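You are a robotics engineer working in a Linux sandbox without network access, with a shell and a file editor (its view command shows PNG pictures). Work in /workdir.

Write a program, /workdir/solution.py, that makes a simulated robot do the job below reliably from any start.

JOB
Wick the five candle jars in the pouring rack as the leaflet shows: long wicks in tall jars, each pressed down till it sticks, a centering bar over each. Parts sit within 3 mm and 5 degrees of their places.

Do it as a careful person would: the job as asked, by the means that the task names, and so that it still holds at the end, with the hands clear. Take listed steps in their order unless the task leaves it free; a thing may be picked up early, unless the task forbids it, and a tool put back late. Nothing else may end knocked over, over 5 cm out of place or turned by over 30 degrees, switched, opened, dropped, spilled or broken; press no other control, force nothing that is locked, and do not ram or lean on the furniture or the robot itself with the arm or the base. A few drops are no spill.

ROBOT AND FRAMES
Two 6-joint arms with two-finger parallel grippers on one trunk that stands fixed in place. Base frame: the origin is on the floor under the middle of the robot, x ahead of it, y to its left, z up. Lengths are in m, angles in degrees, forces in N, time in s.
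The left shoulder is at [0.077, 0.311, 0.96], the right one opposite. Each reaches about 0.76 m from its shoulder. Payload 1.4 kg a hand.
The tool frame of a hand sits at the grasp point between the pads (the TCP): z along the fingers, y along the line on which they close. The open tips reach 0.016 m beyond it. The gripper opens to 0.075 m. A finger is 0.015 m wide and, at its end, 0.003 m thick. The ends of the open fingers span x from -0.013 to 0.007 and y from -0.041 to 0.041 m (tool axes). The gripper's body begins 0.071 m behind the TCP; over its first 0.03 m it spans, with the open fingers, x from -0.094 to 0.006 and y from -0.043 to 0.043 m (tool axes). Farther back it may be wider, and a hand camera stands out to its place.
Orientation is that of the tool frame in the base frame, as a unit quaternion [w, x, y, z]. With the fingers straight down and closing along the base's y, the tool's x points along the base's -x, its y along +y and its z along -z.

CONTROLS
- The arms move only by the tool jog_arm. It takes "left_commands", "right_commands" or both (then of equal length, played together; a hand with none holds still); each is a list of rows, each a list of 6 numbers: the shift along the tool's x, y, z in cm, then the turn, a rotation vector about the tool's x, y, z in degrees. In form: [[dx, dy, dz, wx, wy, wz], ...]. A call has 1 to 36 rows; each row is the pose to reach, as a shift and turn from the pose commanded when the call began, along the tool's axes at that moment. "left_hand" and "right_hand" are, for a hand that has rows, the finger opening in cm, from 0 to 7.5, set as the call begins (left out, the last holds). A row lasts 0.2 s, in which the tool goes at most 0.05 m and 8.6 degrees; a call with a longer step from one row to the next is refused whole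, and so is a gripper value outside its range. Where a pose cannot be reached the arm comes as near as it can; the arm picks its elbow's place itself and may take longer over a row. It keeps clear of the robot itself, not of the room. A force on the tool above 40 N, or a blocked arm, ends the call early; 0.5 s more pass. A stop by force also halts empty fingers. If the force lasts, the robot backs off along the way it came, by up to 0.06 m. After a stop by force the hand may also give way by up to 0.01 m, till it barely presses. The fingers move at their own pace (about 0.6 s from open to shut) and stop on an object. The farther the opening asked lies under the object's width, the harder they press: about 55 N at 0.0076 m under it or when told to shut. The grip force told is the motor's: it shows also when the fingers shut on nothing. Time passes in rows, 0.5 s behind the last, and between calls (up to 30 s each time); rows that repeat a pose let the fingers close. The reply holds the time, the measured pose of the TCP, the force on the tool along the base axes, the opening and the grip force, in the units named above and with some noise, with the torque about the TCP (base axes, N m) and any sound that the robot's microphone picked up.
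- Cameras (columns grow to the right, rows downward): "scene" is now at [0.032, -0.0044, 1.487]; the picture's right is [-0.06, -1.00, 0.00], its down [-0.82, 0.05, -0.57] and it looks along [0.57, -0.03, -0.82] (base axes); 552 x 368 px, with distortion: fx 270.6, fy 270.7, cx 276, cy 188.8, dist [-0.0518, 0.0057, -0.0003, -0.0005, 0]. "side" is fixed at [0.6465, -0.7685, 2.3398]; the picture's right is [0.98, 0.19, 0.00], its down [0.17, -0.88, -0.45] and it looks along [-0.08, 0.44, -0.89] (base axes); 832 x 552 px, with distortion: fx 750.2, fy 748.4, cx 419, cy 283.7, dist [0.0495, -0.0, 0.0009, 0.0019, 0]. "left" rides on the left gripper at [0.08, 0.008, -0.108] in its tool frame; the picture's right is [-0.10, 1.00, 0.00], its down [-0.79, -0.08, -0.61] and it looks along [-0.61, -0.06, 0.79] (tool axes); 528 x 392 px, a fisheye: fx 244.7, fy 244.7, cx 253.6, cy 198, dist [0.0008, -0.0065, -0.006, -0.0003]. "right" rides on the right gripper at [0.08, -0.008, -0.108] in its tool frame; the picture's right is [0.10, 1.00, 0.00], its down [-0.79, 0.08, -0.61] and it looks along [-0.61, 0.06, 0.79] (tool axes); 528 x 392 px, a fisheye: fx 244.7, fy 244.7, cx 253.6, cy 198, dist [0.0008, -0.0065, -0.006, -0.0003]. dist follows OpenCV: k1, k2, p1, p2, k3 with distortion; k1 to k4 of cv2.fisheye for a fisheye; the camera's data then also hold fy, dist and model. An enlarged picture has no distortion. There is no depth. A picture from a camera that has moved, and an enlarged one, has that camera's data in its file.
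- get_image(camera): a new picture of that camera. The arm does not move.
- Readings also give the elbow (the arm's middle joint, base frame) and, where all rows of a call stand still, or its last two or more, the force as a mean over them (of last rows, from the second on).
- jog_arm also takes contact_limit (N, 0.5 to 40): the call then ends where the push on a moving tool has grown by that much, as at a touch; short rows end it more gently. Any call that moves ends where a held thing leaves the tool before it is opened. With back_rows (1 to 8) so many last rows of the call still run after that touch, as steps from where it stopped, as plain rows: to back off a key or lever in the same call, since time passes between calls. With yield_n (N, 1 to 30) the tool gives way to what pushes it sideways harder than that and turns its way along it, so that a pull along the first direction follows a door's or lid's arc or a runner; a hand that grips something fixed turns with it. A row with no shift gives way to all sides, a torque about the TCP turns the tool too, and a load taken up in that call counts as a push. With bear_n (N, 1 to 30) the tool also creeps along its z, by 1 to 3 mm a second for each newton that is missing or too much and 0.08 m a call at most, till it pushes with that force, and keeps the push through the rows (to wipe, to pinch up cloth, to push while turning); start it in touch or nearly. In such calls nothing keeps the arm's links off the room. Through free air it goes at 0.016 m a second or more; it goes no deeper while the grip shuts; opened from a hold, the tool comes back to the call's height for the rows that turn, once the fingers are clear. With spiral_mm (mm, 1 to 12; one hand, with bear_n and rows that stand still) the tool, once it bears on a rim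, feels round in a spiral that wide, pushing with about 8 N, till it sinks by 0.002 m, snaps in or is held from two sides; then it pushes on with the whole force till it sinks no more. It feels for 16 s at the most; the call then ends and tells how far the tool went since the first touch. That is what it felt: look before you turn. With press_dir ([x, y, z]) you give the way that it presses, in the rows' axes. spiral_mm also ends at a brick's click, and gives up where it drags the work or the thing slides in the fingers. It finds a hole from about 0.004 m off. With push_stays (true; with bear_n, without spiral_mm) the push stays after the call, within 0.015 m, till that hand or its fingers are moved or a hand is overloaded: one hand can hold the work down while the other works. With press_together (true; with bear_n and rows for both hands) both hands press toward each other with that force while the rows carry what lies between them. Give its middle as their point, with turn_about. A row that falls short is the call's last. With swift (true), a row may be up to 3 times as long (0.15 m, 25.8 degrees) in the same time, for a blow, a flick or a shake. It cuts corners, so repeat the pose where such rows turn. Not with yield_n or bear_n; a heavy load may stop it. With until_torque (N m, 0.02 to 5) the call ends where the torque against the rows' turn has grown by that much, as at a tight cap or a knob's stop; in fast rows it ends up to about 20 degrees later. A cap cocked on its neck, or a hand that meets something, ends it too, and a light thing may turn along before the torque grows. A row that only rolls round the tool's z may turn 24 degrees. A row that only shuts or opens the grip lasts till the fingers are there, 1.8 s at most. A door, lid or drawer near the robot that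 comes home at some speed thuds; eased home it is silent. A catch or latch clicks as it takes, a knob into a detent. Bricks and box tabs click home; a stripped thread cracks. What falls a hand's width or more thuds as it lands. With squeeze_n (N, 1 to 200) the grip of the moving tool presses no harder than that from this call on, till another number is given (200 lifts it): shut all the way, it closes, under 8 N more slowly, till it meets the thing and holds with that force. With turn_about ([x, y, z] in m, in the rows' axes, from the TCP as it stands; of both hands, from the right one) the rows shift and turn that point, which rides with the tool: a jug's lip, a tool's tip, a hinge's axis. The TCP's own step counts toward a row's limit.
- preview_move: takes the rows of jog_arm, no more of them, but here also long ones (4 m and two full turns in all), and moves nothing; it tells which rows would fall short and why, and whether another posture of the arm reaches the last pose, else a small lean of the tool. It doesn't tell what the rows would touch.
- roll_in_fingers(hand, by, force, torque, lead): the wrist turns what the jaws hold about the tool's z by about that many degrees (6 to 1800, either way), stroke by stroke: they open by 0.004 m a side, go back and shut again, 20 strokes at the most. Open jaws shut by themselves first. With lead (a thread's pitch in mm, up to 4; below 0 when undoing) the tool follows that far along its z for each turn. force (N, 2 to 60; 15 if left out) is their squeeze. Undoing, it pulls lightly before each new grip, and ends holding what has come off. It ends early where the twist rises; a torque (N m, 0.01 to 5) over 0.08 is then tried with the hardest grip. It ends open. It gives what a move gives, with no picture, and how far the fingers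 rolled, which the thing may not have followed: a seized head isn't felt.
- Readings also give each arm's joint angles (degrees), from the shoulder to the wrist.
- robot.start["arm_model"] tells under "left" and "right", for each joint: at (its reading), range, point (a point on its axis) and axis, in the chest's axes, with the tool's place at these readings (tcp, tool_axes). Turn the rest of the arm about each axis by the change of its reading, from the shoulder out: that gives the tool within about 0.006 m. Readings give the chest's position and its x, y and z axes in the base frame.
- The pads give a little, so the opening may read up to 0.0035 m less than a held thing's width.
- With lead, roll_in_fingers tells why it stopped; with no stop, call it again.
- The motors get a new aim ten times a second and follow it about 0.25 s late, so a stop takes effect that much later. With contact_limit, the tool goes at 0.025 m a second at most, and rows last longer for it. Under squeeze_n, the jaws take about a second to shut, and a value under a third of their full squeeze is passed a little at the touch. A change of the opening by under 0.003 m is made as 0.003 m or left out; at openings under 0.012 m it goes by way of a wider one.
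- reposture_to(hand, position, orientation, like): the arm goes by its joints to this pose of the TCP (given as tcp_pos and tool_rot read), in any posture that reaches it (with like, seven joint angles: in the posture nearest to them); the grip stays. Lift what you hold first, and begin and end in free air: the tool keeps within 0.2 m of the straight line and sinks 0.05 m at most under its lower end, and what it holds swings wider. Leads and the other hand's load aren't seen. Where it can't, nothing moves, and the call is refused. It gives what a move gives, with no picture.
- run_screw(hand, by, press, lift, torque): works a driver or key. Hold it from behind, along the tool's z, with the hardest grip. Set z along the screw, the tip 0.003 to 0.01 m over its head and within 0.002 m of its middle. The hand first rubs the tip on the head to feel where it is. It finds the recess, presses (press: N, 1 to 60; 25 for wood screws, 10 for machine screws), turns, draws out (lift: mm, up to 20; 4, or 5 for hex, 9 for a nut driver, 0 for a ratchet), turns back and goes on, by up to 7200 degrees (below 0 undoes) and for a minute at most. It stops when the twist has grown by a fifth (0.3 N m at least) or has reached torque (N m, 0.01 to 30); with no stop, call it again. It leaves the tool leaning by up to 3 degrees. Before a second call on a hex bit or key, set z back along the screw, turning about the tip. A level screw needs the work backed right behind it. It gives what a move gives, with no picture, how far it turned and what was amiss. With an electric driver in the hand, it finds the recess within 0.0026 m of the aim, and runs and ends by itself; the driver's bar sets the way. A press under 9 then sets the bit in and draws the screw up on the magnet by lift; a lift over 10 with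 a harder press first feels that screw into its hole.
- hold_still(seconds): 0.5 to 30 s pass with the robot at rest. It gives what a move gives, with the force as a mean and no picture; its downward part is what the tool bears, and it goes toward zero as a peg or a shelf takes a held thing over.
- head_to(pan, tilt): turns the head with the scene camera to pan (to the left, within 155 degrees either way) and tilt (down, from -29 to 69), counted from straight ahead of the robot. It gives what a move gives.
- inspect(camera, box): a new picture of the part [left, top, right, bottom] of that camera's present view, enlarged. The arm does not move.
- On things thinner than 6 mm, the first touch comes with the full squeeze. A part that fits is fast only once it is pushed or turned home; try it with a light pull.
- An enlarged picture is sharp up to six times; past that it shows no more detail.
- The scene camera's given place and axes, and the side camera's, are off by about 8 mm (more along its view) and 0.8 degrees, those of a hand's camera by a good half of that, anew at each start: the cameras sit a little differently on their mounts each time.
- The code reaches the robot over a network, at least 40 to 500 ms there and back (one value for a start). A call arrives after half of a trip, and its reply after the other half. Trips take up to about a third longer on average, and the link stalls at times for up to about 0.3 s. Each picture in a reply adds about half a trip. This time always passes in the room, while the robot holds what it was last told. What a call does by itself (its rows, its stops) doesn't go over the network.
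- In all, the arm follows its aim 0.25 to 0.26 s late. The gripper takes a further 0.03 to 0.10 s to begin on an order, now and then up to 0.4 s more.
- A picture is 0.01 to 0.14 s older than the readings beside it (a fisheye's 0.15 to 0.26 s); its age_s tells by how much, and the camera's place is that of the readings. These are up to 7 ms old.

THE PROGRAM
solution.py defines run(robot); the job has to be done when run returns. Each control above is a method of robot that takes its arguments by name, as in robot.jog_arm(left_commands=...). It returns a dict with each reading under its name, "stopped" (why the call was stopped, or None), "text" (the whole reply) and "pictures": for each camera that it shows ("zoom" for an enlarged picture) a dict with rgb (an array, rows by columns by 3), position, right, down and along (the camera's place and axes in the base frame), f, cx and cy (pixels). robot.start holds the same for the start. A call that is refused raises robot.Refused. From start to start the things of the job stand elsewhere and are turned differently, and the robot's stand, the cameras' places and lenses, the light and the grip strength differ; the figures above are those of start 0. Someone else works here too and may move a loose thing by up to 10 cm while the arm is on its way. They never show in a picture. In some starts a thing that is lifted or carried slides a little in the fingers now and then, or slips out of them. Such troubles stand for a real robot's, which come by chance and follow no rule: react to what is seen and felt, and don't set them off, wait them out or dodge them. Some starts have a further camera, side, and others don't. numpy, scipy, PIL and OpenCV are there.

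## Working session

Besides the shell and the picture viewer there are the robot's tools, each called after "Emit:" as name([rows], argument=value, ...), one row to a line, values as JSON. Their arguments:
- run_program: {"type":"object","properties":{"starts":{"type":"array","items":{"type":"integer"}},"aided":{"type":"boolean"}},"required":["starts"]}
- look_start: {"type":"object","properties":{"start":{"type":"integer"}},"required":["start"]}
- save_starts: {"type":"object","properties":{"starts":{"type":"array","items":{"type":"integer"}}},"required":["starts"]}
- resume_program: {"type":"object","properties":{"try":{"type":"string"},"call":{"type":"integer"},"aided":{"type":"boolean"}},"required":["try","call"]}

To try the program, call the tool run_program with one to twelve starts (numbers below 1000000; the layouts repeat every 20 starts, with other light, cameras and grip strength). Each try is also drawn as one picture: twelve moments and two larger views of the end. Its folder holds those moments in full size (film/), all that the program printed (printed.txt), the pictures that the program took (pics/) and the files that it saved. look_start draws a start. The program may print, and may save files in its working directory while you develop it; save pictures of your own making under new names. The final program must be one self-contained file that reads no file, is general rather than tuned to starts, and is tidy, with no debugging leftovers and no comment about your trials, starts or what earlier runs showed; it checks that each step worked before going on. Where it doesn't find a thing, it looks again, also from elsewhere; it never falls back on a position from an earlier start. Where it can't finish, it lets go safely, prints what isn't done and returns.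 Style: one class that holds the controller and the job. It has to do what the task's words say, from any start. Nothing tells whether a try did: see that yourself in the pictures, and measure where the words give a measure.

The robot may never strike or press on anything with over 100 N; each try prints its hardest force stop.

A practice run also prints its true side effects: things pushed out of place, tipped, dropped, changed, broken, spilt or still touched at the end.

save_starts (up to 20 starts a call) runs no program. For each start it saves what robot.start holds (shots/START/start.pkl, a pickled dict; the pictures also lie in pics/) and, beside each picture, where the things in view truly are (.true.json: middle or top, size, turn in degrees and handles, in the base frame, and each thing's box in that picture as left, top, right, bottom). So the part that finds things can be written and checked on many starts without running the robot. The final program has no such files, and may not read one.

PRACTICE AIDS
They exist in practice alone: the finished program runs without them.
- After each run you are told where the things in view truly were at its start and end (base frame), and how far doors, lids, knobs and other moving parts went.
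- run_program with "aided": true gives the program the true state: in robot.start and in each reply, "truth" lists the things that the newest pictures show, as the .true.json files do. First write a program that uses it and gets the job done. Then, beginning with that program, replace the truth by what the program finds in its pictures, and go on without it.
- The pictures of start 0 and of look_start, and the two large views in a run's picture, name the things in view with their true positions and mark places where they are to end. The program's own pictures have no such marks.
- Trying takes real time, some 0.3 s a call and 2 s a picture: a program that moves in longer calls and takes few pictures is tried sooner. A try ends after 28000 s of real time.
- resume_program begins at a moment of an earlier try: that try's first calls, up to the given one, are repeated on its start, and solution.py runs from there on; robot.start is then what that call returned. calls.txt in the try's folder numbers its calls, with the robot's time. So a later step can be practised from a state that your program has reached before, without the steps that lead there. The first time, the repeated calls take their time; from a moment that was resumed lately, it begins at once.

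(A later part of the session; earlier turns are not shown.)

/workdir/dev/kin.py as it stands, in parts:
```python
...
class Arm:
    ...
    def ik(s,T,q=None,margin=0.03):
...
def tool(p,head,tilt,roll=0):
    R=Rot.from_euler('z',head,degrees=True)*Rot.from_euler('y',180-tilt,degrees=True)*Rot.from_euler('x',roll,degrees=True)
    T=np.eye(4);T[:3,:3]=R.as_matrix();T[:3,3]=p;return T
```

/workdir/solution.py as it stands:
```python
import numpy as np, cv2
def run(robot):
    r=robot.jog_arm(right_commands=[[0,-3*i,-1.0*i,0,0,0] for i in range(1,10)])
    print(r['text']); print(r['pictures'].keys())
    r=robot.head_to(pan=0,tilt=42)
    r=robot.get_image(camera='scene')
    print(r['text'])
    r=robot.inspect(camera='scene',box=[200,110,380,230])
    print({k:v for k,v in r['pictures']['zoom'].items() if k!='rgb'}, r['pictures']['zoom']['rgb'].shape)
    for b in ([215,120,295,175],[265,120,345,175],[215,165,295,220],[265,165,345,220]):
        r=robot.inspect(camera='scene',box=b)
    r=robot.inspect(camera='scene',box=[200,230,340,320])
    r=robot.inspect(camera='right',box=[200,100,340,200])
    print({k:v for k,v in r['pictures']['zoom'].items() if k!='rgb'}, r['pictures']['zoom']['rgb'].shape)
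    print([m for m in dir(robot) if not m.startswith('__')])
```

View /workdir/runs/002_start0/film.png

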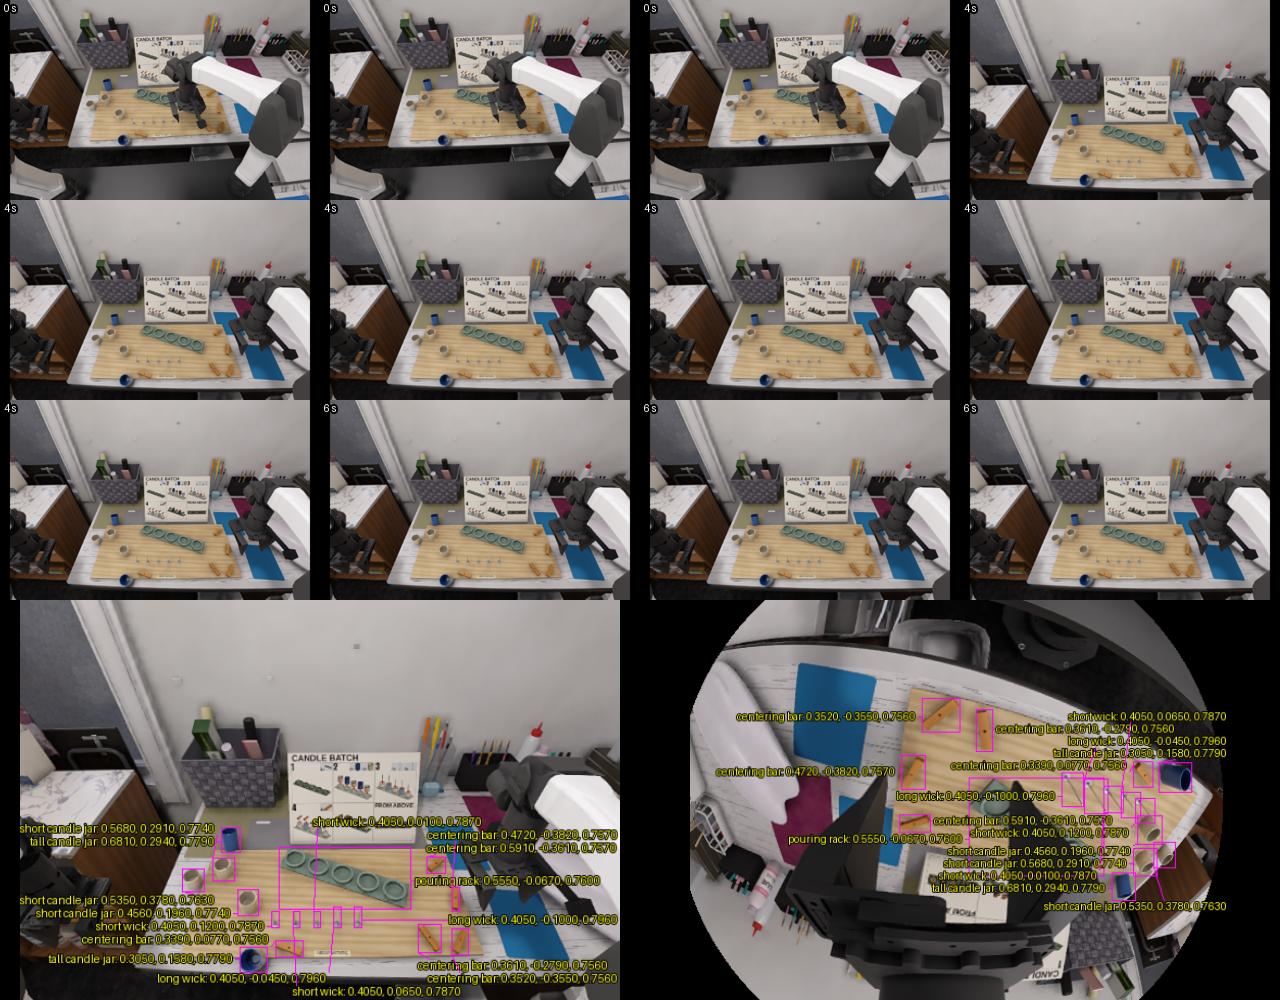

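```bash
cd /workdir; cat > dev/base.py <<'E'
import pickle, time, os
np.set_printoptions(precision=4,suppress=True,linewidth=200)
def pose(r,side):
    T=np.eye(4);w,x,y,z=r[side+'_tool_rot'];T[:3,:3]=Rot.from_quat([x,y,z,w]).as_matrix();T[:3,3]=r[side+'_tcp_pos'];return T
class B:
    def __init__(s,robot):
        s.r=robot;s.last=robot.start;s.cmd={h:pose(s.last,h) for h in('left','right')};s.log=[]
    def rows(s,h,T,step=0.03,ang=6,hold=0):
        D=np.linalg.inv(s.cmd[h])@T;v=Rot.from_matrix(D[:3,:3]).as_rotvec(degrees=True)
        n=int(max(1,np.ceil(np.linalg.norm(D[:3,3])/step),np.ceil(np.linalg.norm(v)/ang)))
        R=[list(np.r_[D[:3,3]*100,v]*i/n) for i in range(1,n+1)]
        return R+[R[-1]]*hold
    def move(s,h,T,grip=None,step=0.03,ang=6,hold=0,**k):
        a={h+'_commands':s.rows(h,T,step,ang,hold)}
        if grip is not None:a[h+'_hand']=grip
        s.last=s.r.jog_arm(**a,**k);s.cmd[h]=T.copy()
        if s.last['stopped']:print('stopped',s.last['stopped'])
        for l in s.last['text'].split('\n'):
            if 'reach' in l: print(l)
        return s.last
    def err(s,h,T):
        P=pose(s.last,h);return np.r_[(P[:3,3]-T[:3,3])*1000,Rot.from_matrix(P[:3,:3]@T[:3,:3].T).as_rotvec(degrees=True)]
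    def shot(s,h,box=None,tag=''):
        r=s.r.get_image(camera=h) if box is None else s.r.inspect(camera=h,box=list(box))
        p=r['pictures'][h if box is None else 'zoom']
        s.log.append(dict(tag=tag,h=h,box=box,pic=p,read={k:v for k,v in s.last.items() if k not in('pictures',)},truth=r.get('truth'),cmd=s.cmd.get(h)))
        return p
    def save(s): pickle.dump(s.log,open('log.pkl','wb'))
E
cat > dev/e1.py <<'E'
def run(robot):
    print(os.getcwd(),os.path.exists('/workdir/dev/kin.py'))
    b=B(robot);h='right'
    T=tool([0.42,-0.25,0.90],0,0)
    b.move(h,T);print('arrive',b.err(h,T))
    b.last=robot.hold_still(seconds=1);print('wait',b.err(h,T))
    for ax in range(3):
        for sg,n in((1,10),(-1,14)):
            for i in range(n):
                C=b.cmd[h].copy();C[ax,3]+=sg*0.001
                b.move(h,C);print(ax,np.round((C[:3,3]-T[:3,3])*1000),np.round(b.err(h,T),1),b.last[h+'_contact_force'],b.last['clock'])
    t=time.time();p=b.shot(h);print(time.time()-t)
    t=time.time();p=b.shot(h,[200,100,288,188]);print(time.time()-t)
    print(b.log[-1]['truth'])
    b.save()
E
cat dev/kin.py dev/base.py dev/e1.py > solution.py
```

```text
(no output)
```

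Emit:
run_program(starts=[0], aided=true)

```text
start 0: the program ran to its end; ended at 69 s after 76 calls; force stops 0; side effects: none; picture: runs/003_start0/film.png
truly, at the start (base frame, m): pouring rack middle [0.555, -0.067, 0.76], turned -112.0 degrees; short candle jar middle [0.535, 0.378, 0.763], turned -145.0 degrees; centering bar middle [0.591, -0.361, 0.757], turned 127.0 degrees; tall candle jar middle [0.681, 0.294, 0.779], turned -68.0 degrees; centering bar middle [0.361, -0.279, 0.756], turned 24.0 degrees; short candle jar middle [0.456, 0.196, 0.774], turned -131.0 degrees; centering bar middle [0.472, -0.382, 0.757], turned 162.0 degrees; tall candle jar middle [0.305, 0.158, 0.779], turned 50.0 degrees; centering bar middle [0.352, -0.355, 0.756], turned 142.0 degrees; short candle jar middle [0.568, 0.291, 0.774], turned -165.0 degrees; centering bar middle [0.339, 0.077, 0.756], turned -110.0 degrees; short wick middle [0.405, 0.12, 0.787], turned -90.0 degrees; long wick middle [0.405, -0.045, 0.796], turned -90.0 degrees; short wick middle [0.405, 0.065, 0.787], turned -90.0 degrees; long wick middle [0.405, -0.1, 0.796], turned -90.0 degrees; short wick middle [0.405, 0.01, 0.787], turned -90.0 degrees
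truly, at the end (base frame, m): pouring rack middle [0.555, -0.067, 0.76], turned -112.0 degrees; short candle jar middle [0.535, 0.378, 0.763], turned -145.0 degrees; centering bar middle [0.591, -0.361, 0.757], turned 127.0 degrees; tall candle jar middle [0.681, 0.294, 0.779], turned -68.0 degrees; centering bar middle [0.361, -0.279, 0.756], turned 24.0 degrees; short candle jar middle [0.456, 0.196, 0.774], turned -131.0 degrees; centering bar middle [0.472, -0.382, 0.757], turned 162.0 degrees; tall candle jar middle [0.305, 0.158, 0.779], turned 50.0 degrees; centering bar middle [0.352, -0.355, 0.756], turned 142.0 degrees; short candle jar middle [0.568, 0.291, 0.774], turned -165.0 degrees; centering bar middle [0.339, 0.077, 0.756], turned -110.0 degrees; short wick middle [0.405, 0.12, 0.787], turned -90.0 degrees; long wick middle [0.405, -0.045, 0.796], turned -90.0 degrees; short wick middle [0.405, 0.065, 0.787], turned -90.0 degrees; long wick middle [0.405, -0.1, 0.796], turned -90.0 degrees; short wick middle [0.405, 0.01, 0.787], turned -90.0 degrees
1] 66.7
2 [-4. -4. -3.] [-4.  -3.9 -1.4 -0.2  0.   0.1] [2.6, 0.1, 0.4] 67.6
2 [-4. -4. -4.] [-3.8 -3.7 -1.7 -0.2  0.   0.1] [-0.2, 0.4, 0.3] 68.5
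0.8023111820220947
0.6421661376953125
[{'name': 'pouring rack', 'centre': [0.555, -0.067, 0.76], 'size': [0.39, 0.078, 0.02], 'yaw': -112.0, 'tilt': 0, 'foot_top_z': [0.75, 0.771]}, {'name': 'short candle jar', 'centre': [0.535, 0.378, 0.763], 'size': [0.05, 0.05, 0.048], 'yaw': -145.0, 'tilt': 0, 'foot_top_z': [0.739, 0.787]}, {'name': 'centering bar', 'centre': [0.591, -0.361, 0.757], 'size': [0.066, 0.016, 0.013], 'yaw': 127.0, 'tilt': 0, 'foot_top_z': [0.75, 0.764]}, {'name': 'tall candle jar', 'centre': [0.681, 0.294, 0.779], 'size': [0.05, 0.05, 0.066], 'yaw': -68.0, 'tilt': 17, 'foot_top_z': [0.738, 0.82]}, {'name': 'centering bar', 'centre': [0.361, -0.279, 0.756], 'size': [0.066, 0.016, 0.013], 'yaw': 24.0, 'tilt': 0, 'foot_top_z': [0.75, 0.763]}, {'name': 'short candle jar', 'centre': [0.456, 0.196, 0.774], 'size': [0.05, 0.05, 0.048], 'yaw': -131.0, 'tilt': 0, 'foot_top_z': [0.75, 0.798]}, {'name': 'centering bar', 'centre': [0.472, -0.382, 0.757], 'size': [0.066, 0.016, 0.013], 'yaw': 162.0, 'tilt': 0, 'foot_top_z': [0.75, 0.763]}, {'name': 'tall candle jar', 'centre': [0.305, 0.158, 0.779], 'size': [0.05, 0.05, 0.066], 'yaw': 50.0, 'tilt': 23, 'foot_top_z': [0.735, 0.823]}, {'name': 'centering bar', 'centre': [0.352, -0.355, 0.756], 'size': [0.066, 0.016, 0.013], 'yaw': 142.0, 'tilt': 0, 'foot_top_z': [0.749, 0.763]}, {'name': 'short candle jar', 'centre': [0.568, 0.291, 0.774], 'size': [0.05, 0.05, 0.048], 'yaw': -165.0, 'tilt': 0, 'foot_top_z': [0.75, 0.799]}, {'name': 'centering bar', 'centre': [0.339, 0.077, 0.756], 'size': [0.066, 0.016, 0.013], 'yaw': -110.0, 'tilt': 0, 'foot_top_z': [0.749, 0.763]}, {'name': 'short wick', 'centre': [0.405, 0.12, 0.787], 'size': [0.018, 0.018, 0.074], 'yaw': -90.0, 'tilt': 0, 'foot_top_z': [0.75, 0.824]}, {'name': 'long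 wick', 'centre': [0.405, -0.045, 0.796], 'size': [0.018, 0.018, 0.092], 'yaw': -90.0, 'tilt': 0, 'foot_top_z': [0.75, 0.842]}, {'name': 'short wick', 'centre': [0.405, 0.065, 0.787], 'size': [0.018, 0.018, 0.074], 'yaw': -90.0, 'tilt': 0, 'foot_top_z': [0.75, 0.824]}, {'name': 'long wick', 'centre': [0.405, -0.1, 0.796], 'size': [0.018, 0.018, 0.092], 'yaw': -90.0, 'tilt': 0, 'foot_top_z': [0.75, 0.842]}, {'name': 'short wick', 'centre': [0.405, 0.01, 0.787], 'size': [0.018, 0.018, 0.074], 'yaw': -90.0, 'tilt': 0, 'foot_top_z': [0.75, 0.824]}]
```

```bash
ls /workdir/runs/*/
```

```text
/workdir/runs/002_start0/:
calls.txt
film
film.png
pics
printed.txt
solution.py

/workdir/runs/003_start0/:
calls.txt
film
film.png
log.pkl
pics
printed.txt
solution.py
```

```bash
cd /workdir; cut -c1-110 runs/003_start0/printed.txt | head -76
```

```text
/workdir/runs/003_start0 True
arrive [-3.2     0.6     1.2    -0.3438  0.3438  0.1146]
wait [-3.      0.4     1.3    -0.3438  0.2292 -0.    ]
0 [1. 0. 0.] [-1.   0.1  1.1 -0.3  0.1 -0. ] [-1.2, -0.1, -0.3] 4.4
0 [2. 0. 0.] [ 0.9  0.4  0.2 -0.3  0.  -0. ] [-3.5, 0.2, -0.1] 5.3
0 [3. 0. 0.] [ 2.   0.6  0.  -0.2  0.  -0. ] [-0.9, 0.3, -0.4] 6.2
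0 [4. 0. 0.] [ 3.4  1.4  0.5 -0.2 -0.1  0.1] [-5.5, -0.5, -0.9] 7.1
0 [5. 0. 0.] [ 4.2  0.9  0.1 -0.2 -0.1 -0. ] [-2.1, -0.1, -0.4] 8.1
0 [6. 0. 0.] [ 5.9 -0.1  1.2 -0.2 -0.1 -0. ] [-2.5, -0.3, -0.1] 8.9
0 [7. 0. 0.] [ 6.8  0.3 -0.1 -0.2 -0.1 -0. ] [-1.3, 0.2, -0.5] 9.8
0 [8. 0. 0.] [ 7.5  0.1 -0.2 -0.2 -0.1 -0. ] [-1.8, 0.6, -0.7] 10.8
0 [9. 0. 0.] [ 8.2  0.1  0.3 -0.2 -0.1 -0. ] [-2.1, -0.7, -1.1] 11.7
0 [10.  0.  0.] [10.2  0.4  0.6 -0.2 -0.1 -0. ] [-3.3, 0.0, -1.5] 12.6
0 [9. 0. 0.] [10.4  0.6  0.6 -0.2 -0.2 -0. ] [-0.8, -0.2, 0.1] 13.5
0 [8. 0. 0.] [10.1  0.6  0.4 -0.2 -0.2 -0. ] [1.0, 0.9, 0.6] 14.4
0 [7. 0. 0.] [ 8.2  0.4 -1.  -0.3  0.2 -0. ] [2.7, -0.1, 1.0] 15.3
0 [6. 0. 0.] [ 5.8 -0.1 -2.1 -0.3  0.6 -0. ] [2.0, -0.3, 0.4] 16.2
0 [5. 0. 0.] [ 5.4 -0.4 -2.  -0.3  0.6 -0. ] [0.8, 0.5, 0.0] 17.1
0 [4. 0. 0.] [ 3.9 -0.2 -1.6 -0.3  0.6 -0. ] [1.7, 1.4, 0.5] 18.0
0 [3. 0. 0.] [ 2.4 -0.4 -2.4 -0.3  0.6 -0. ] [1.1, -0.5, 0.0] 18.9
0 [2. 0. 0.] [ 1.5 -0.8 -1.8 -0.3  0.6 -0. ] [1.0, -0.3, -0.3] 19.8
0 [1. 0. 0.] [ 0.  -0.7 -1.  -0.3  0.6 -0. ] [1.5, -0.8, 0.2] 20.7
0 [0. 0. 0.] [-0.5 -0.4 -1.5 -0.3  0.6  0.1] [1.2, 0.7, 0.0] 21.6
0 [-1.  0.  0.] [-1.1 -1.2 -1.9 -0.3  0.6 -0. ] [1.4, 0.7, 0.6] 22.5
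0 [-2.  0.  0.] [-2.6 -0.8 -1.  -0.3  0.5  0.1] [2.1, 0.1, -0.9] 23.4
0 [-3.  0.  0.] [-3.8 -1.2 -1.7 -0.3  0.6  0.1] [1.1, 0.4, 0.8] 24.3
0 [-4.  0.  0.] [-4.3 -1.4 -2.4 -0.3  0.6 -0. ] [4.9, 0.6, -0.1] 25.2
1 [-4.  1.  0.] [-4.8  0.2 -2.  -0.3  0.6  0.2] [3.8, 1.0, 0.4] 26.1
1 [-4.  2.  0.] [-4.8  0.6 -1.8 -0.3  0.5  0.2] [4.5, -0.3, 0.0] 27.0
1 [-4.  3.  0.] [-4.4  1.2 -2.1 -0.3  0.5  0.2] [1.9, 0.4, -0.2] 27.9
1 [-4.  4.  0.] [-4.7  2.1 -2.1 -0.3  0.5  0.2] [0.6, -0.8, 0.6] 28.8
1 [-4.  5.  0.] [-4.9  2.6 -2.1 -0.3  0.5  0.2] [-0.3, -0.8, 0.3] 29.7
1 [-4.  6.  0.] [-5.   4.1 -2.1 -0.3  0.5  0.2] [-0.6, -0.1, -0.2] 30.6
1 [-4.  7.  0.] [-4.6  4.8 -1.5 -0.2  0.3  0.2] [-0.6, 0.1, -1.0] 31.5
1 [-4.  8.  0.] [-4.1  6.6 -1.3 -0.2  0.3  0.2] [-1.2, -0.7, -0.3] 32.4
1 [-4.  9.  0.] [-3.2  7.  -0.5 -0.2  0.1  0.2] [-0.9, -1.2, 0.1] 33.3
1 [-4. 10.  0.] [-3.3  8.  -0.5 -0.2  0.   0.2] [0.6, -0.5, 0.0] 34.2
1 [-4.  9.  0.] [-3.4  7.3 -0.4 -0.2  0.1  0.2] [-1.5, -0.4, -0.4] 35.1
1 [-4.  8.  0.] [-3.3  7.2 -0.8 -0.2  0.   0.1] [0.8, 0.1, 0.7] 36.0
1 [-4.  7.  0.] [-3.3  6.8 -0.8 -0.2  0.1  0.1] [1.2, 0.2, 0.5] 36.9
1 [-4.  6.  0.] [-3.4  5.9 -0.6 -0.2  0.1  0.1] [2.1, 0.3, 0.8] 37.8
1 [-4.  5.  0.] [-3.2  5.1 -0.9 -0.2  0.1  0.1] [0.9, -0.6, -0.1] 38.7
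1 [-4.  4.  0.] [-3.1  4.3 -0.9 -0.2  0.1  0.1] [1.4, 0.4, -0.1] 39.6
1 [-4.  3.  0.] [-3.   3.7 -0.7 -0.2  0.1  0.1] [1.2, 0.2, 0.3] 40.5
1 [-4.  2.  0.] [-4.3  2.1 -1.2 -0.2  0.3 -0. ] [1.9, 0.0, -0.1] 41.4
1 [-4.  1.  0.] [-4.5  1.1 -1.3 -0.3  0.3  0.1] [-0.3, 0.0, 0.0] 42.3
1 [-4.  0.  0.] [-4.3  0.6 -1.3 -0.2  0.3  0.1] [1.2, 1.2, -0.2] 43.2
1 [-4. -1.  0.] [-4.1 -0.6 -1.6 -0.2  0.3  0.1] [2.1, 1.0, 0.8] 44.1
1 [-4. -2.  0.] [-4.2 -1.1 -1.5 -0.3  0.3  0.1] [2.4, 1.1, -0.5] 45.0
1 [-4. -3.  0.] [-4.2 -2.6 -1.5 -0.3  0.3 -0. ] [0.5, -0.2, -0.2] 45.9
1 [-4. -4.  0.] [-4.1 -3.7 -1.5 -0.3  0.3  0.1] [1.0, 0.5, 0.1] 46.8
2 [-4. -4.  1.] [-4.1 -3.6 -1.5 -0.3  0.3  0.1] [1.6, -0.2, -0.3] 47.7
2 [-4. -4.  2.] [-4.3 -3.6 -1.4 -0.3  0.3  0.1] [0.1, 0.0, -0.4] 48.6
2 [-4. -4.  3.] [-4.  -3.6 -0.3 -0.3  0.5  0.1] [0.1, 1.0, -0.6] 49.5
2 [-4. -4.  4.] [-4.  -3.5 -0.1 -0.3  0.3  0.1] [-2.0, 0.6, -1.7] 50.5
2 [-4. -4.  5.] [-4.7 -3.5  0.8 -0.3  0.5  0.1] [0.1, -0.2, -0.8] 51.4
2 [-4. -4.  6.] [-5.1 -3.8  2.2 -0.2  0.6  0.1] [-0.3, -0.9, -0.9] 52.3
2 [-4. -4.  7.] [-4.2 -4.   4.3 -0.2  0.5  0.1] [-1.0, 0.7, 0.1] 53.2
2 [-4. -4.  8.] [-4.1 -4.1  5.6 -0.3  0.3  0.1] [-0.6, 0.5, -1.3] 54.1
2 [-4. -4.  9.] [-4.3 -3.9  6.5 -0.3  0.5  0.1] [0.0, -0.1, -0.4] 55.0
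2 [-4. -4. 10.] [-4.4 -4.1  7.  -0.3  0.3  0.1] [0.6, -0.1, -0.6] 55.9
2 [-4. -4.  9.] [-4.3 -4.1  7.  -0.3  0.3  0.1] [-0.1, -0.2, -0.1] 56.8
2 [-4. -4.  8.] [-4.1 -4.1  6.9 -0.3  0.3  0.1] [-0.4, 0.3, -0.2] 57.7
2 [-4. -4.  7.] [-4.  -4.1  6.8 -0.2  0.3  0.1] [0.7, 0.2, -0.2] 58.6
2 [-4. -4.  6.] [-4.  -3.9  6.3 -0.2  0.2  0.1] [1.2, 0.3, -0.1] 59.5
2 [-4. -4.  5.] [-4.1 -4.1  5.2 -0.2  0.2  0.1] [2.0, 0.5, 0.2] 60.4
2 [-4. -4.  4.] [-4.6 -4.2  4.3 -0.2  0.5 -0. ] [1.9, 0.1, 0.5] 61.3
2 [-4. -4.  3.] [-4.2 -4.   3.7 -0.2  0.2  0.1] [4.4, 0.8, 0.9] 62.2
2 [-4. -4.  2.] [-4.5 -4.1  2.6 -0.2  0.3  0.1] [1.3, 0.6, 0.5] 63.1
2 [-4. -4.  1.] [-4.7 -4.3  2.1 -0.2  0.3 -0. ] [1.1, 0.6, 0.4] 64.0
2 [-4. -4.  0.] [-4.3 -4.3  1.2 -0.2  0.2 -0. ] [0.1, 0.3, 0.2] 64.9
2 [-4. -4. -1.] [-4.2 -3.8  0.  -0.2  0.2 -0. ] [0.2, -0.3, 0.1] 65.8
2 [-4. -4. -2.] [-4.1 -3.9 -0.5 -0.2  0.1 -0. ] [0.8, 0.7, -0.1] 66.7
2 [-4. -4. -3.] [-4.  -3.9 -1.4 -0.2  0.   0.1] [2.6, 0.1, 0.4] 67.6
2 [-4. -4. -4.] [-3.8 -3.7 -1.7 -0.2  0.   0.1] [-0.2, 0.4, 0.3] 68.5
0.8023111820220947
```

```bash
cd /workdir; cat >> dev/base.py <<'E'
import sys,builtins
_out=open('out.txt','w')
def print(*a,**k): builtins.print(*a,**k,file=_out,flush=True)
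def project(p,X):
    X=np.atleast_2d(X)-p['position'];x,y,z=X@p['right'],X@p['down'],X@p['along']
    if p.get('model')=='fisheye':
        r=np.hypot(x,y);th=np.arctan2(r,z);k=p['dist'];d=th*(1+k[0]*th**2+k[1]*th**4+k[2]*th**6+k[3]*th**8)/np.maximum(r,1e-9)
        return np.c_[p['cx']+p['f']*x*d,p['cy']+p['f']*y*d]
    return np.c_[p['cx']+p['f']*x/z,p['cy']+p['f']*y/z]
def boxat(p,X,half):
    u=project(p,X)[0];return [int(u[0]-half),int(u[1]-half),int(u[0]+half),int(u[1]+half)]
E
cat > dev/e2.py <<'E'
def run(robot):
    b=B(robot);h='right'
    b.move(h,tool([0.36,-0.25,0.90],0,0))
    p=b.shot(h,tag='open')
    b.shot(h,[130,130,400,392],tag='open')
    for g in(5,2,0):
        b.move(h,b.cmd[h],grip=g,hold=4);print(b.last['right_width']);b.shot(h,tag='g%d'%g)
        b.shot(h,[220,150,320,250] if g<3 else [170,130,370,330],tag='g%d'%g)
    b.move(h,tool([0.40,-0.279,0.80],0,0),grip=7.5)
    p=b.shot(h,tag='bar');b.shot(h,boxat(p,[0.361,-0.279,0.756],70),tag='bar')
    b.move(h,tool([0.40,-0.27,0.80],-60,25))
    p=b.shot(h,tag='bar');b.shot(h,boxat(p,[0.361,-0.279,0.756],80),tag='bar')
    b.move(h,tool([0.45,-0.22,0.88],20,15))
    b.move(h,tool([0.52,-0.18,0.82],20,15))
    p=b.shot(h,tag='ring');b.shot(h,boxat(p,[0.497,-0.212,0.765],70),tag='ring')
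    b.move(h,tool([0.40,-0.13,0.88],20,25))
    b.move(h,tool([0.40,-0.13,0.83],20,25))
    p=b.shot(h,tag='wick');b.shot(h,boxat(p,[0.405,-0.1,0.795],80),tag='wick');b.shot(h,boxat(p,[0.405,-0.1,0.755],40),tag='wick')
    b.move(h,tool([0.40,-0.13,0.92],0,0))
    b.move(h,tool([0.42,-0.10,0.92],0,0))
    h='left'
    b.move(h,tool([0.48,0.2,0.85],0,0))
    p=b.shot(h,tag='jar');b.shot(h,boxat(p,[0.456,0.196,0.774],65),tag='jar')
    b.move(h,tool([0.40,0.2,0.92],-90,45))
    p=b.shot(h,tag='hand');b.shot(h,boxat(p,[0.40,-0.1,1.02],110),tag='hand')
    b.shot('scene',[240,90,400,250],tag='hand')
    b.shot('side',[300,230,440,370],tag='hand')
    b.move(h,tool([0.36,0.15,0.87],0,0))
    p=b.shot(h,tag='tall');b.shot(h,boxat(p,[0.305,0.158,0.779],65),tag='tall')
    b.save()
E
cat > dev/sheet.py <<'E'
import sys,pickle,cv2,numpy as np
def sheet(ims,out,cols=3,w=528,h=528,tags=None):
    cells=[]
    for i,im in enumerate(ims):
        s=min(w/im.shape[1],h/im.shape[0]);im=cv2.resize(im,None,fx=s,fy=s,interpolation=cv2.INTER_CUBIC if s>1 else cv2.INTER_AREA) if s!=1 else im
        c=np.zeros((h,w,3),np.uint8);c[:im.shape[0],:im.shape[1]]=im[:h,:w,::-1]
        cv2.putText(c,str(tags[i] if tags else i),(4,16),0,0.5,(0,255,255),1);cells.append(c)
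    while len(cells)%cols:cells.append(np.zeros((h,w,3),np.uint8))
    cv2.imwrite(out,np.vstack([np.hstack(cells[i:i+cols]) for i in range(0,len(cells),cols)]))
if __name__=='__main__':
    L=pickle.load(open(sys.argv[1],'rb'));idx=[int(a) for a in sys.argv[2:]] or range(len(L))
    sheet([L[i]['pic']['rgb'] for i in idx],'/workdir/v/a.png',tags=[f"{i} {L[i]['tag']}" for i in idx])
E
cat dev/kin.py dev/base.py dev/e2.py > solution.py
```

```text
(no output)
```

Emit:
run_program(starts=[0])

```text
start 0: the program ran to its end; ended at 42 s after 40 calls; force stops 0; side effects: none; picture: runs/004_start0/film.png
truly, at the start (base frame, m): pouring rack middle [0.555, -0.067, 0.76], turned -112.0 degrees; short candle jar middle [0.535, 0.378, 0.763], turned -145.0 degrees; centering bar middle [0.591, -0.361, 0.757], turned 127.0 degrees; tall candle jar middle [0.681, 0.294, 0.779], turned -68.0 degrees; centering bar middle [0.361, -0.279, 0.756], turned 24.0 degrees; short candle jar middle [0.456, 0.196, 0.774], turned -131.0 degrees; centering bar middle [0.472, -0.382, 0.757], turned 162.0 degrees; tall candle jar middle [0.305, 0.158, 0.779], turned 50.0 degrees; centering bar middle [0.352, -0.355, 0.756], turned 142.0 degrees; short candle jar middle [0.568, 0.291, 0.774], turned -165.0 degrees; centering bar middle [0.339, 0.077, 0.756], turned -110.0 degrees; short wick middle [0.405, 0.12, 0.787], turned -90.0 degrees; long wick middle [0.405, -0.045, 0.796], turned -90.0 degrees; short wick middle [0.405, 0.065, 0.787], turned -90.0 degrees; long wick middle [0.405, -0.1, 0.796], turned -90.0 degrees; short wick middle [0.405, 0.01, 0.787], turned -90.0 degrees
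truly, at the end (base frame, m): pouring rack middle [0.555, -0.067, 0.76], turned -112.0 degrees; short candle jar middle [0.535, 0.378, 0.763], turned -145.0 degrees; centering bar middle [0.591, -0.361, 0.757], turned 127.0 degrees; tall candle jar middle [0.681, 0.294, 0.779], turned -68.0 degrees; centering bar middle [0.361, -0.279, 0.756], turned 24.0 degrees; short candle jar middle [0.456, 0.196, 0.774], turned -131.0 degrees; centering bar middle [0.472, -0.382, 0.757], turned 162.0 degrees; tall candle jar middle [0.305, 0.158, 0.779], turned 50.0 degrees; centering bar middle [0.352, -0.355, 0.756], turned 142.0 degrees; short candle jar middle [0.568, 0.291, 0.774], turned -165.0 degrees; centering bar middle [0.339, 0.077, 0.756], turned -110.0 degrees; short wick middle [0.405, 0.12, 0.787], turned -90.0 degrees; long wick middle [0.405, -0.045, 0.796], turned -90.0 degrees; short wick middle [0.405, 0.065, 0.787], turned -90.0 degrees; long wick middle [0.405, -0.1, 0.796], turned -90.0 degrees; short wick middle [0.405, 0.01, 0.787], turned -90.0 degrees
```

```bash
cd /workdir; R=$(ls -d runs/*|tail -1); cat $R/out.txt; python3 dev/sheet.py $R/log.pkl 0 1 3 5 7 9 11 13 15 16 18 20
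```

```text
0.0501
0.0199
0.0
```

View /workdir/v/a.png

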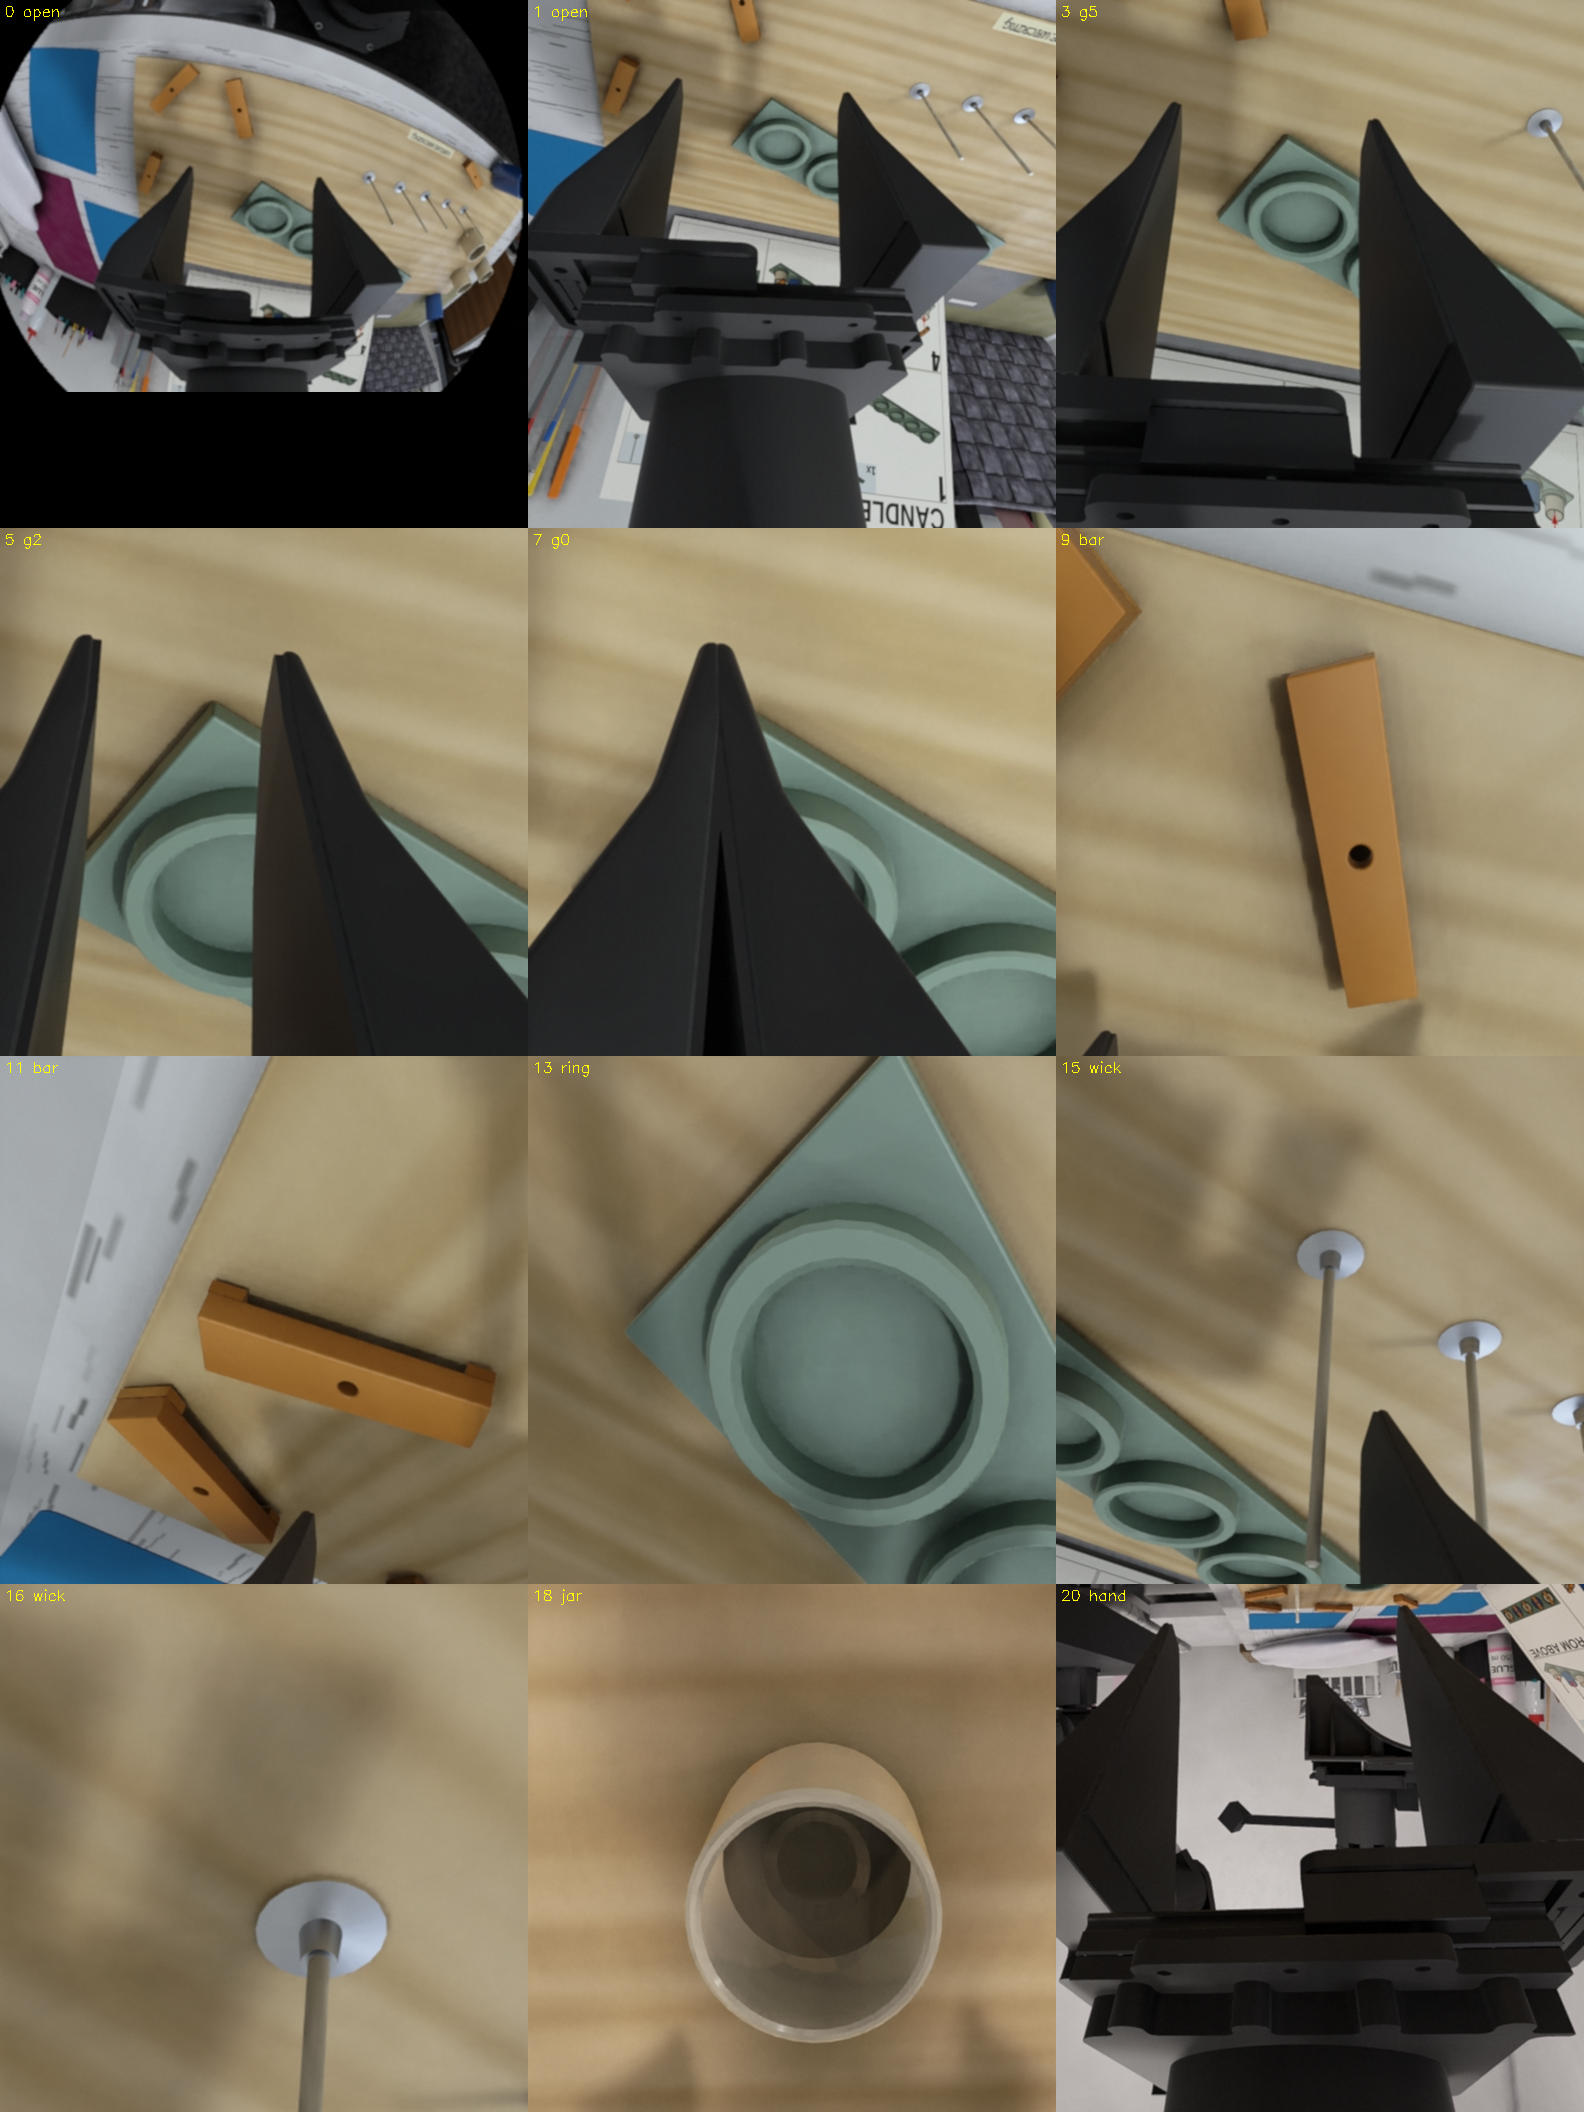

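```bash
cd /workdir; R=$(ls -d runs/*|tail -1); python3 - <<'E'
import pickle,sys,cv2,numpy as np
sys.path.insert(0,'dev');from sheet import sheet
L=pickle.load(open('runs/004_start0/log.pkl','rb'))
for i in (0,1,7,9,18,20): print(i,L[i]['box'],{k:v for k,v in L[i]['pic'].items() if k!='rgb'},L[i]['pic']['rgb'].shape)
g=lambda im,gm:(255*(im/255.)**gm).astype(np.uint8)
ims=[g(L[21]['pic']['rgb'],.6),g(L[22]['pic']['rgb'],.6),L[24]['pic']['rgb'],g(L[18]['pic']['rgb'][200:400,190:390],.6),L[11]['pic']['rgb'][200:400,120:320],g(L[20]['pic']['rgb'][70:330,140:400],.6)]
sheet(ims,'v/a.png')
E
```

```text
0 None {'position': array([ 0.2792, -0.2576,  1.0098]), 'right': array([-0.0985,  0.9951, -0.0096]), 'down': array([0.7808, 0.0833, 0.6192]), 'along': array([ 0.6171,  0.0534, -0.7852]), 'f': 244.7, 'cx': 253.6, 'cy': 198.0, 'fy': 244.7, 'dist': array([ 0.0008, -0.0065, -0.006 , -0.0003]), 'model': 'fisheye', 'age_s': 0.218} (392, 528, 3)
1 [130, 130, 400, 392] {'position': array([ 0.2791, -0.2576,  1.0099]), 'right': array([-0.0979,  0.9951, -0.0089]), 'down': array([0.7811, 0.0824, 0.619 ]), 'along': array([ 0.6168,  0.0536, -0.7854]), 'f': 310.7, 'cx': 232.7, 'cy': 119.1, 'age_s': 0.219} (528, 528, 3)
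7 [220, 150, 320, 250] {'position': array([ 0.2796, -0.2577,  1.0089]), 'right': array([-9.630e-02,  9.953e-01, -8.000e-04]), 'down': array([0.7874, 0.0767, 0.6117]), 'along': array([ 0.609 ,  0.0582, -0.791 ]), 'f': 1242.0, 'cx': 175.4, 'cy': 252.8, 'age_s': 0.234} (528, 528, 3)
9 [189, 34, 329, 174] {'position': array([ 0.3188, -0.286 ,  0.9108]), 'right': array([-0.0937,  0.9956, -0.0035]), 'down': array([0.7913, 0.0767, 0.6066]), 'along': array([ 0.6043,  0.054 , -0.795 ]), 'f': 722.7, 'cx': 242.7, 'cy': 599.1, 'age_s': 0.207} (528, 528, 3)
18 [179, 46, 309, 176] {'position': array([0.3984, 0.2093, 0.9597]), 'right': array([ 0.0986,  0.9951, -0.0016]), 'down': array([ 0.7852, -0.0767,  0.6144]), 'along': array([ 0.6113, -0.0619, -0.7889]), 'f': 805.8, 'cx': 303.8, 'cy': 600.7, 'age_s': 0.205} (528, 528, 3)
20 [160, 164, 380, 384] {'position': array([0.4055, 0.3335, 0.9398]), 'right': array([ 0.9957, -0.0685,  0.0624]), 'down': array([-0.0709, -0.1271,  0.9894]), 'along': array([-0.0599, -0.9895, -0.1314]), 'f': 417.0, 'cx': 215.7, 'cy': 66.4, 'age_s': 0.221} (528, 528, 3)
```

View /workdir/v/a.png

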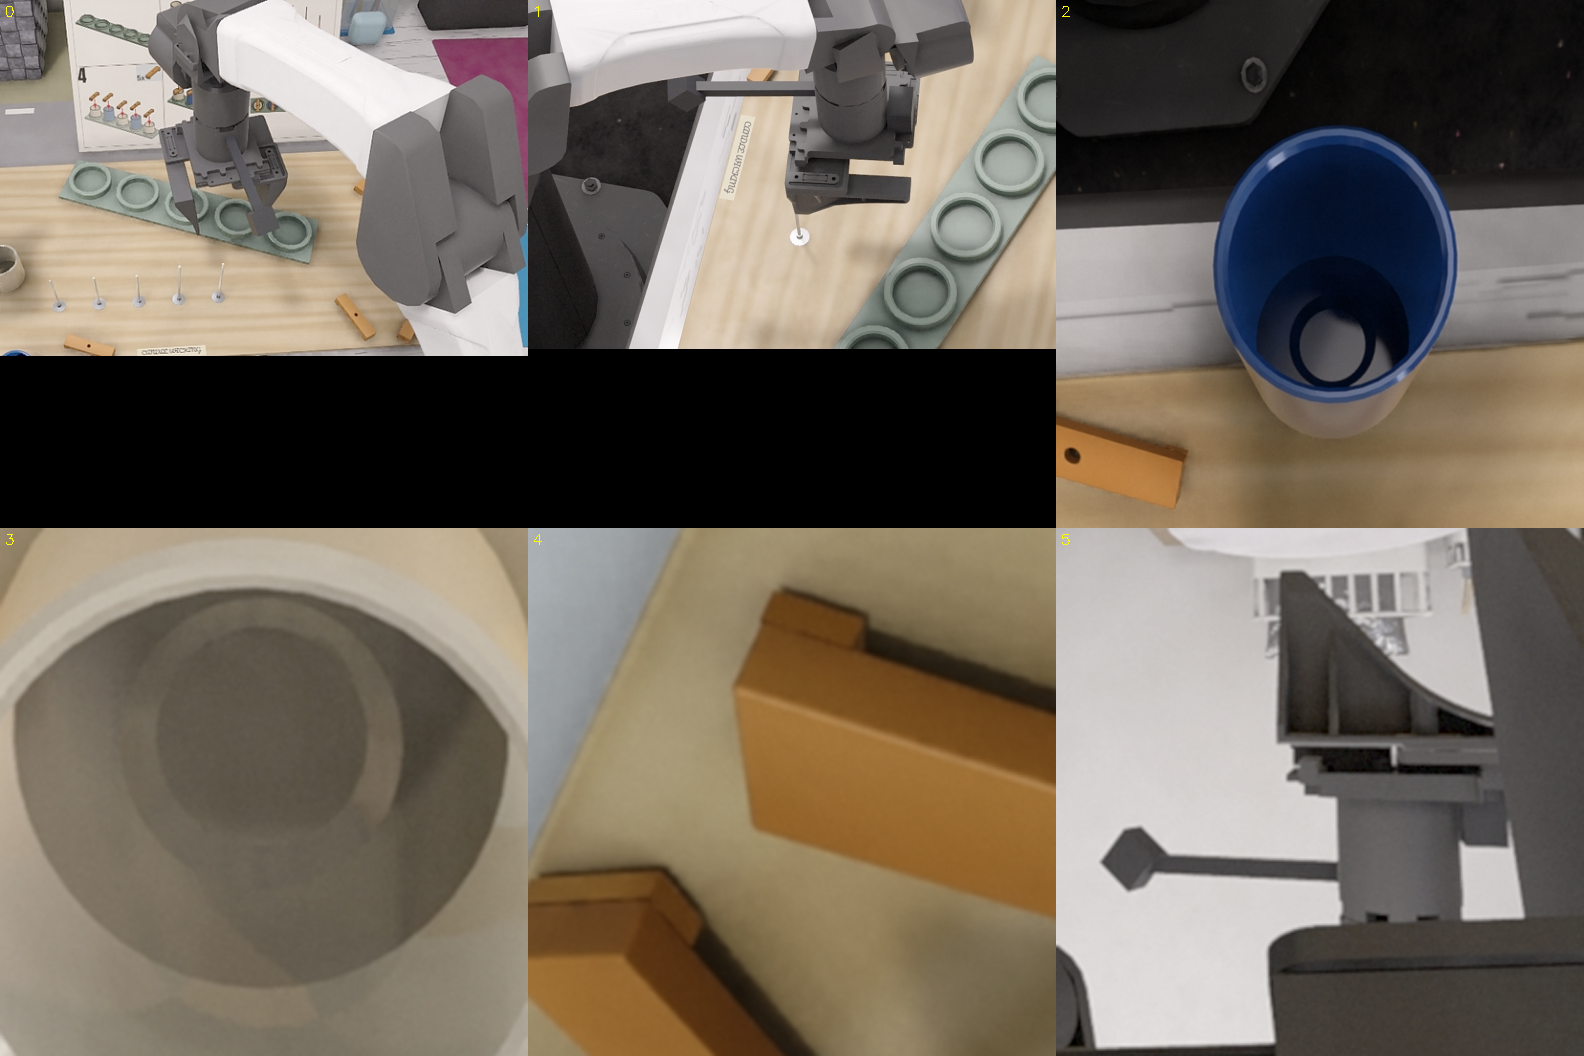

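```bash
cd /workdir; cat > dev/e3.py <<'E'
def run(robot):
    b=B(robot);rng=np.random.default_rng(1)
    tr=robot.start['truth'];rack=[t for t in tr if 'rack' in t['name']][0];c=np.array(rack['centre']);a=np.radians(rack['yaw']);ax=np.array([np.cos(a),np.sin(a),0])
    pickle.dump(robot.start,open('start.pkl','wb'))
    park={'left':tool([0.25,0.45,0.97],0,0),'right':tool([0.25,-0.45,0.97],0,0)}
    for h in park:b.move(h,park[h],step=0.045)
    for h,sg in(('left',1),('right',-1)):
        arm=Arm(robot.start,h);n=0
        for g in(7.5,4,1):
            b.move(h,b.cmd[h],grip=g,hold=4);b.shot(h,[170,150,360,270] if g>2 else [200,150,320,270],tag='finger')
        b.move(h,b.cmd[h],grip=7.5)
        while n<22:
            p=np.array([rng.uniform(0.3,c[0]+0.02),c[1]+sg*rng.uniform(-0.12,0.25),rng.uniform(0.89,0.99)])
            rad=np.degrees(np.arctan2(p[1]-sg*0.3,p[0]-0.06))
            T=tool(p,rad+rng.uniform(-80,80),rng.uniform(-30,40),rng.uniform(-12,12))
            C=b.cmd[h];D=np.linalg.inv(C)@T;v=Rot.from_matrix(D[:3,:3]).as_rotvec();ok=True;q=np.radians(b.last[h+'_joint angles'])[J]
            for f in np.linspace(0,1,6):
                E=np.eye(4);E[:3,:3]=Rot.from_rotvec(v*f).as_matrix();E[:3,3]=D[:3,3]*f
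                q=arm.ik(C@E,q,0.08)
                if q is None: ok=False;break
            cam=T@[0.08,0,-0.108,1];al=T[:3,:3]@[-0.4,0,0.92];d=c-cam[:3]
            if not ok or d@al/np.linalg.norm(d)<0.85: continue
            b.move(h,T,step=0.04,ang=8,hold=1);n+=1
            pic=b.shot(h,tag='cal')
            u=project(pic,c+np.outer(np.linspace(-.2,.2,9),ax));lo=np.clip(u.min(0)-40,[70,10],[450,380]);hi=np.clip(u.max(0)+40,[70,10],[450,380])
            b.shot(h,[int(x) for x in(*lo,*hi)],tag='calz')
        b.move(h,park[h],step=0.04)
    b.save()
E
cat dev/kin.py dev/base.py dev/e3.py > solution.py
```

```text
(no output)
```

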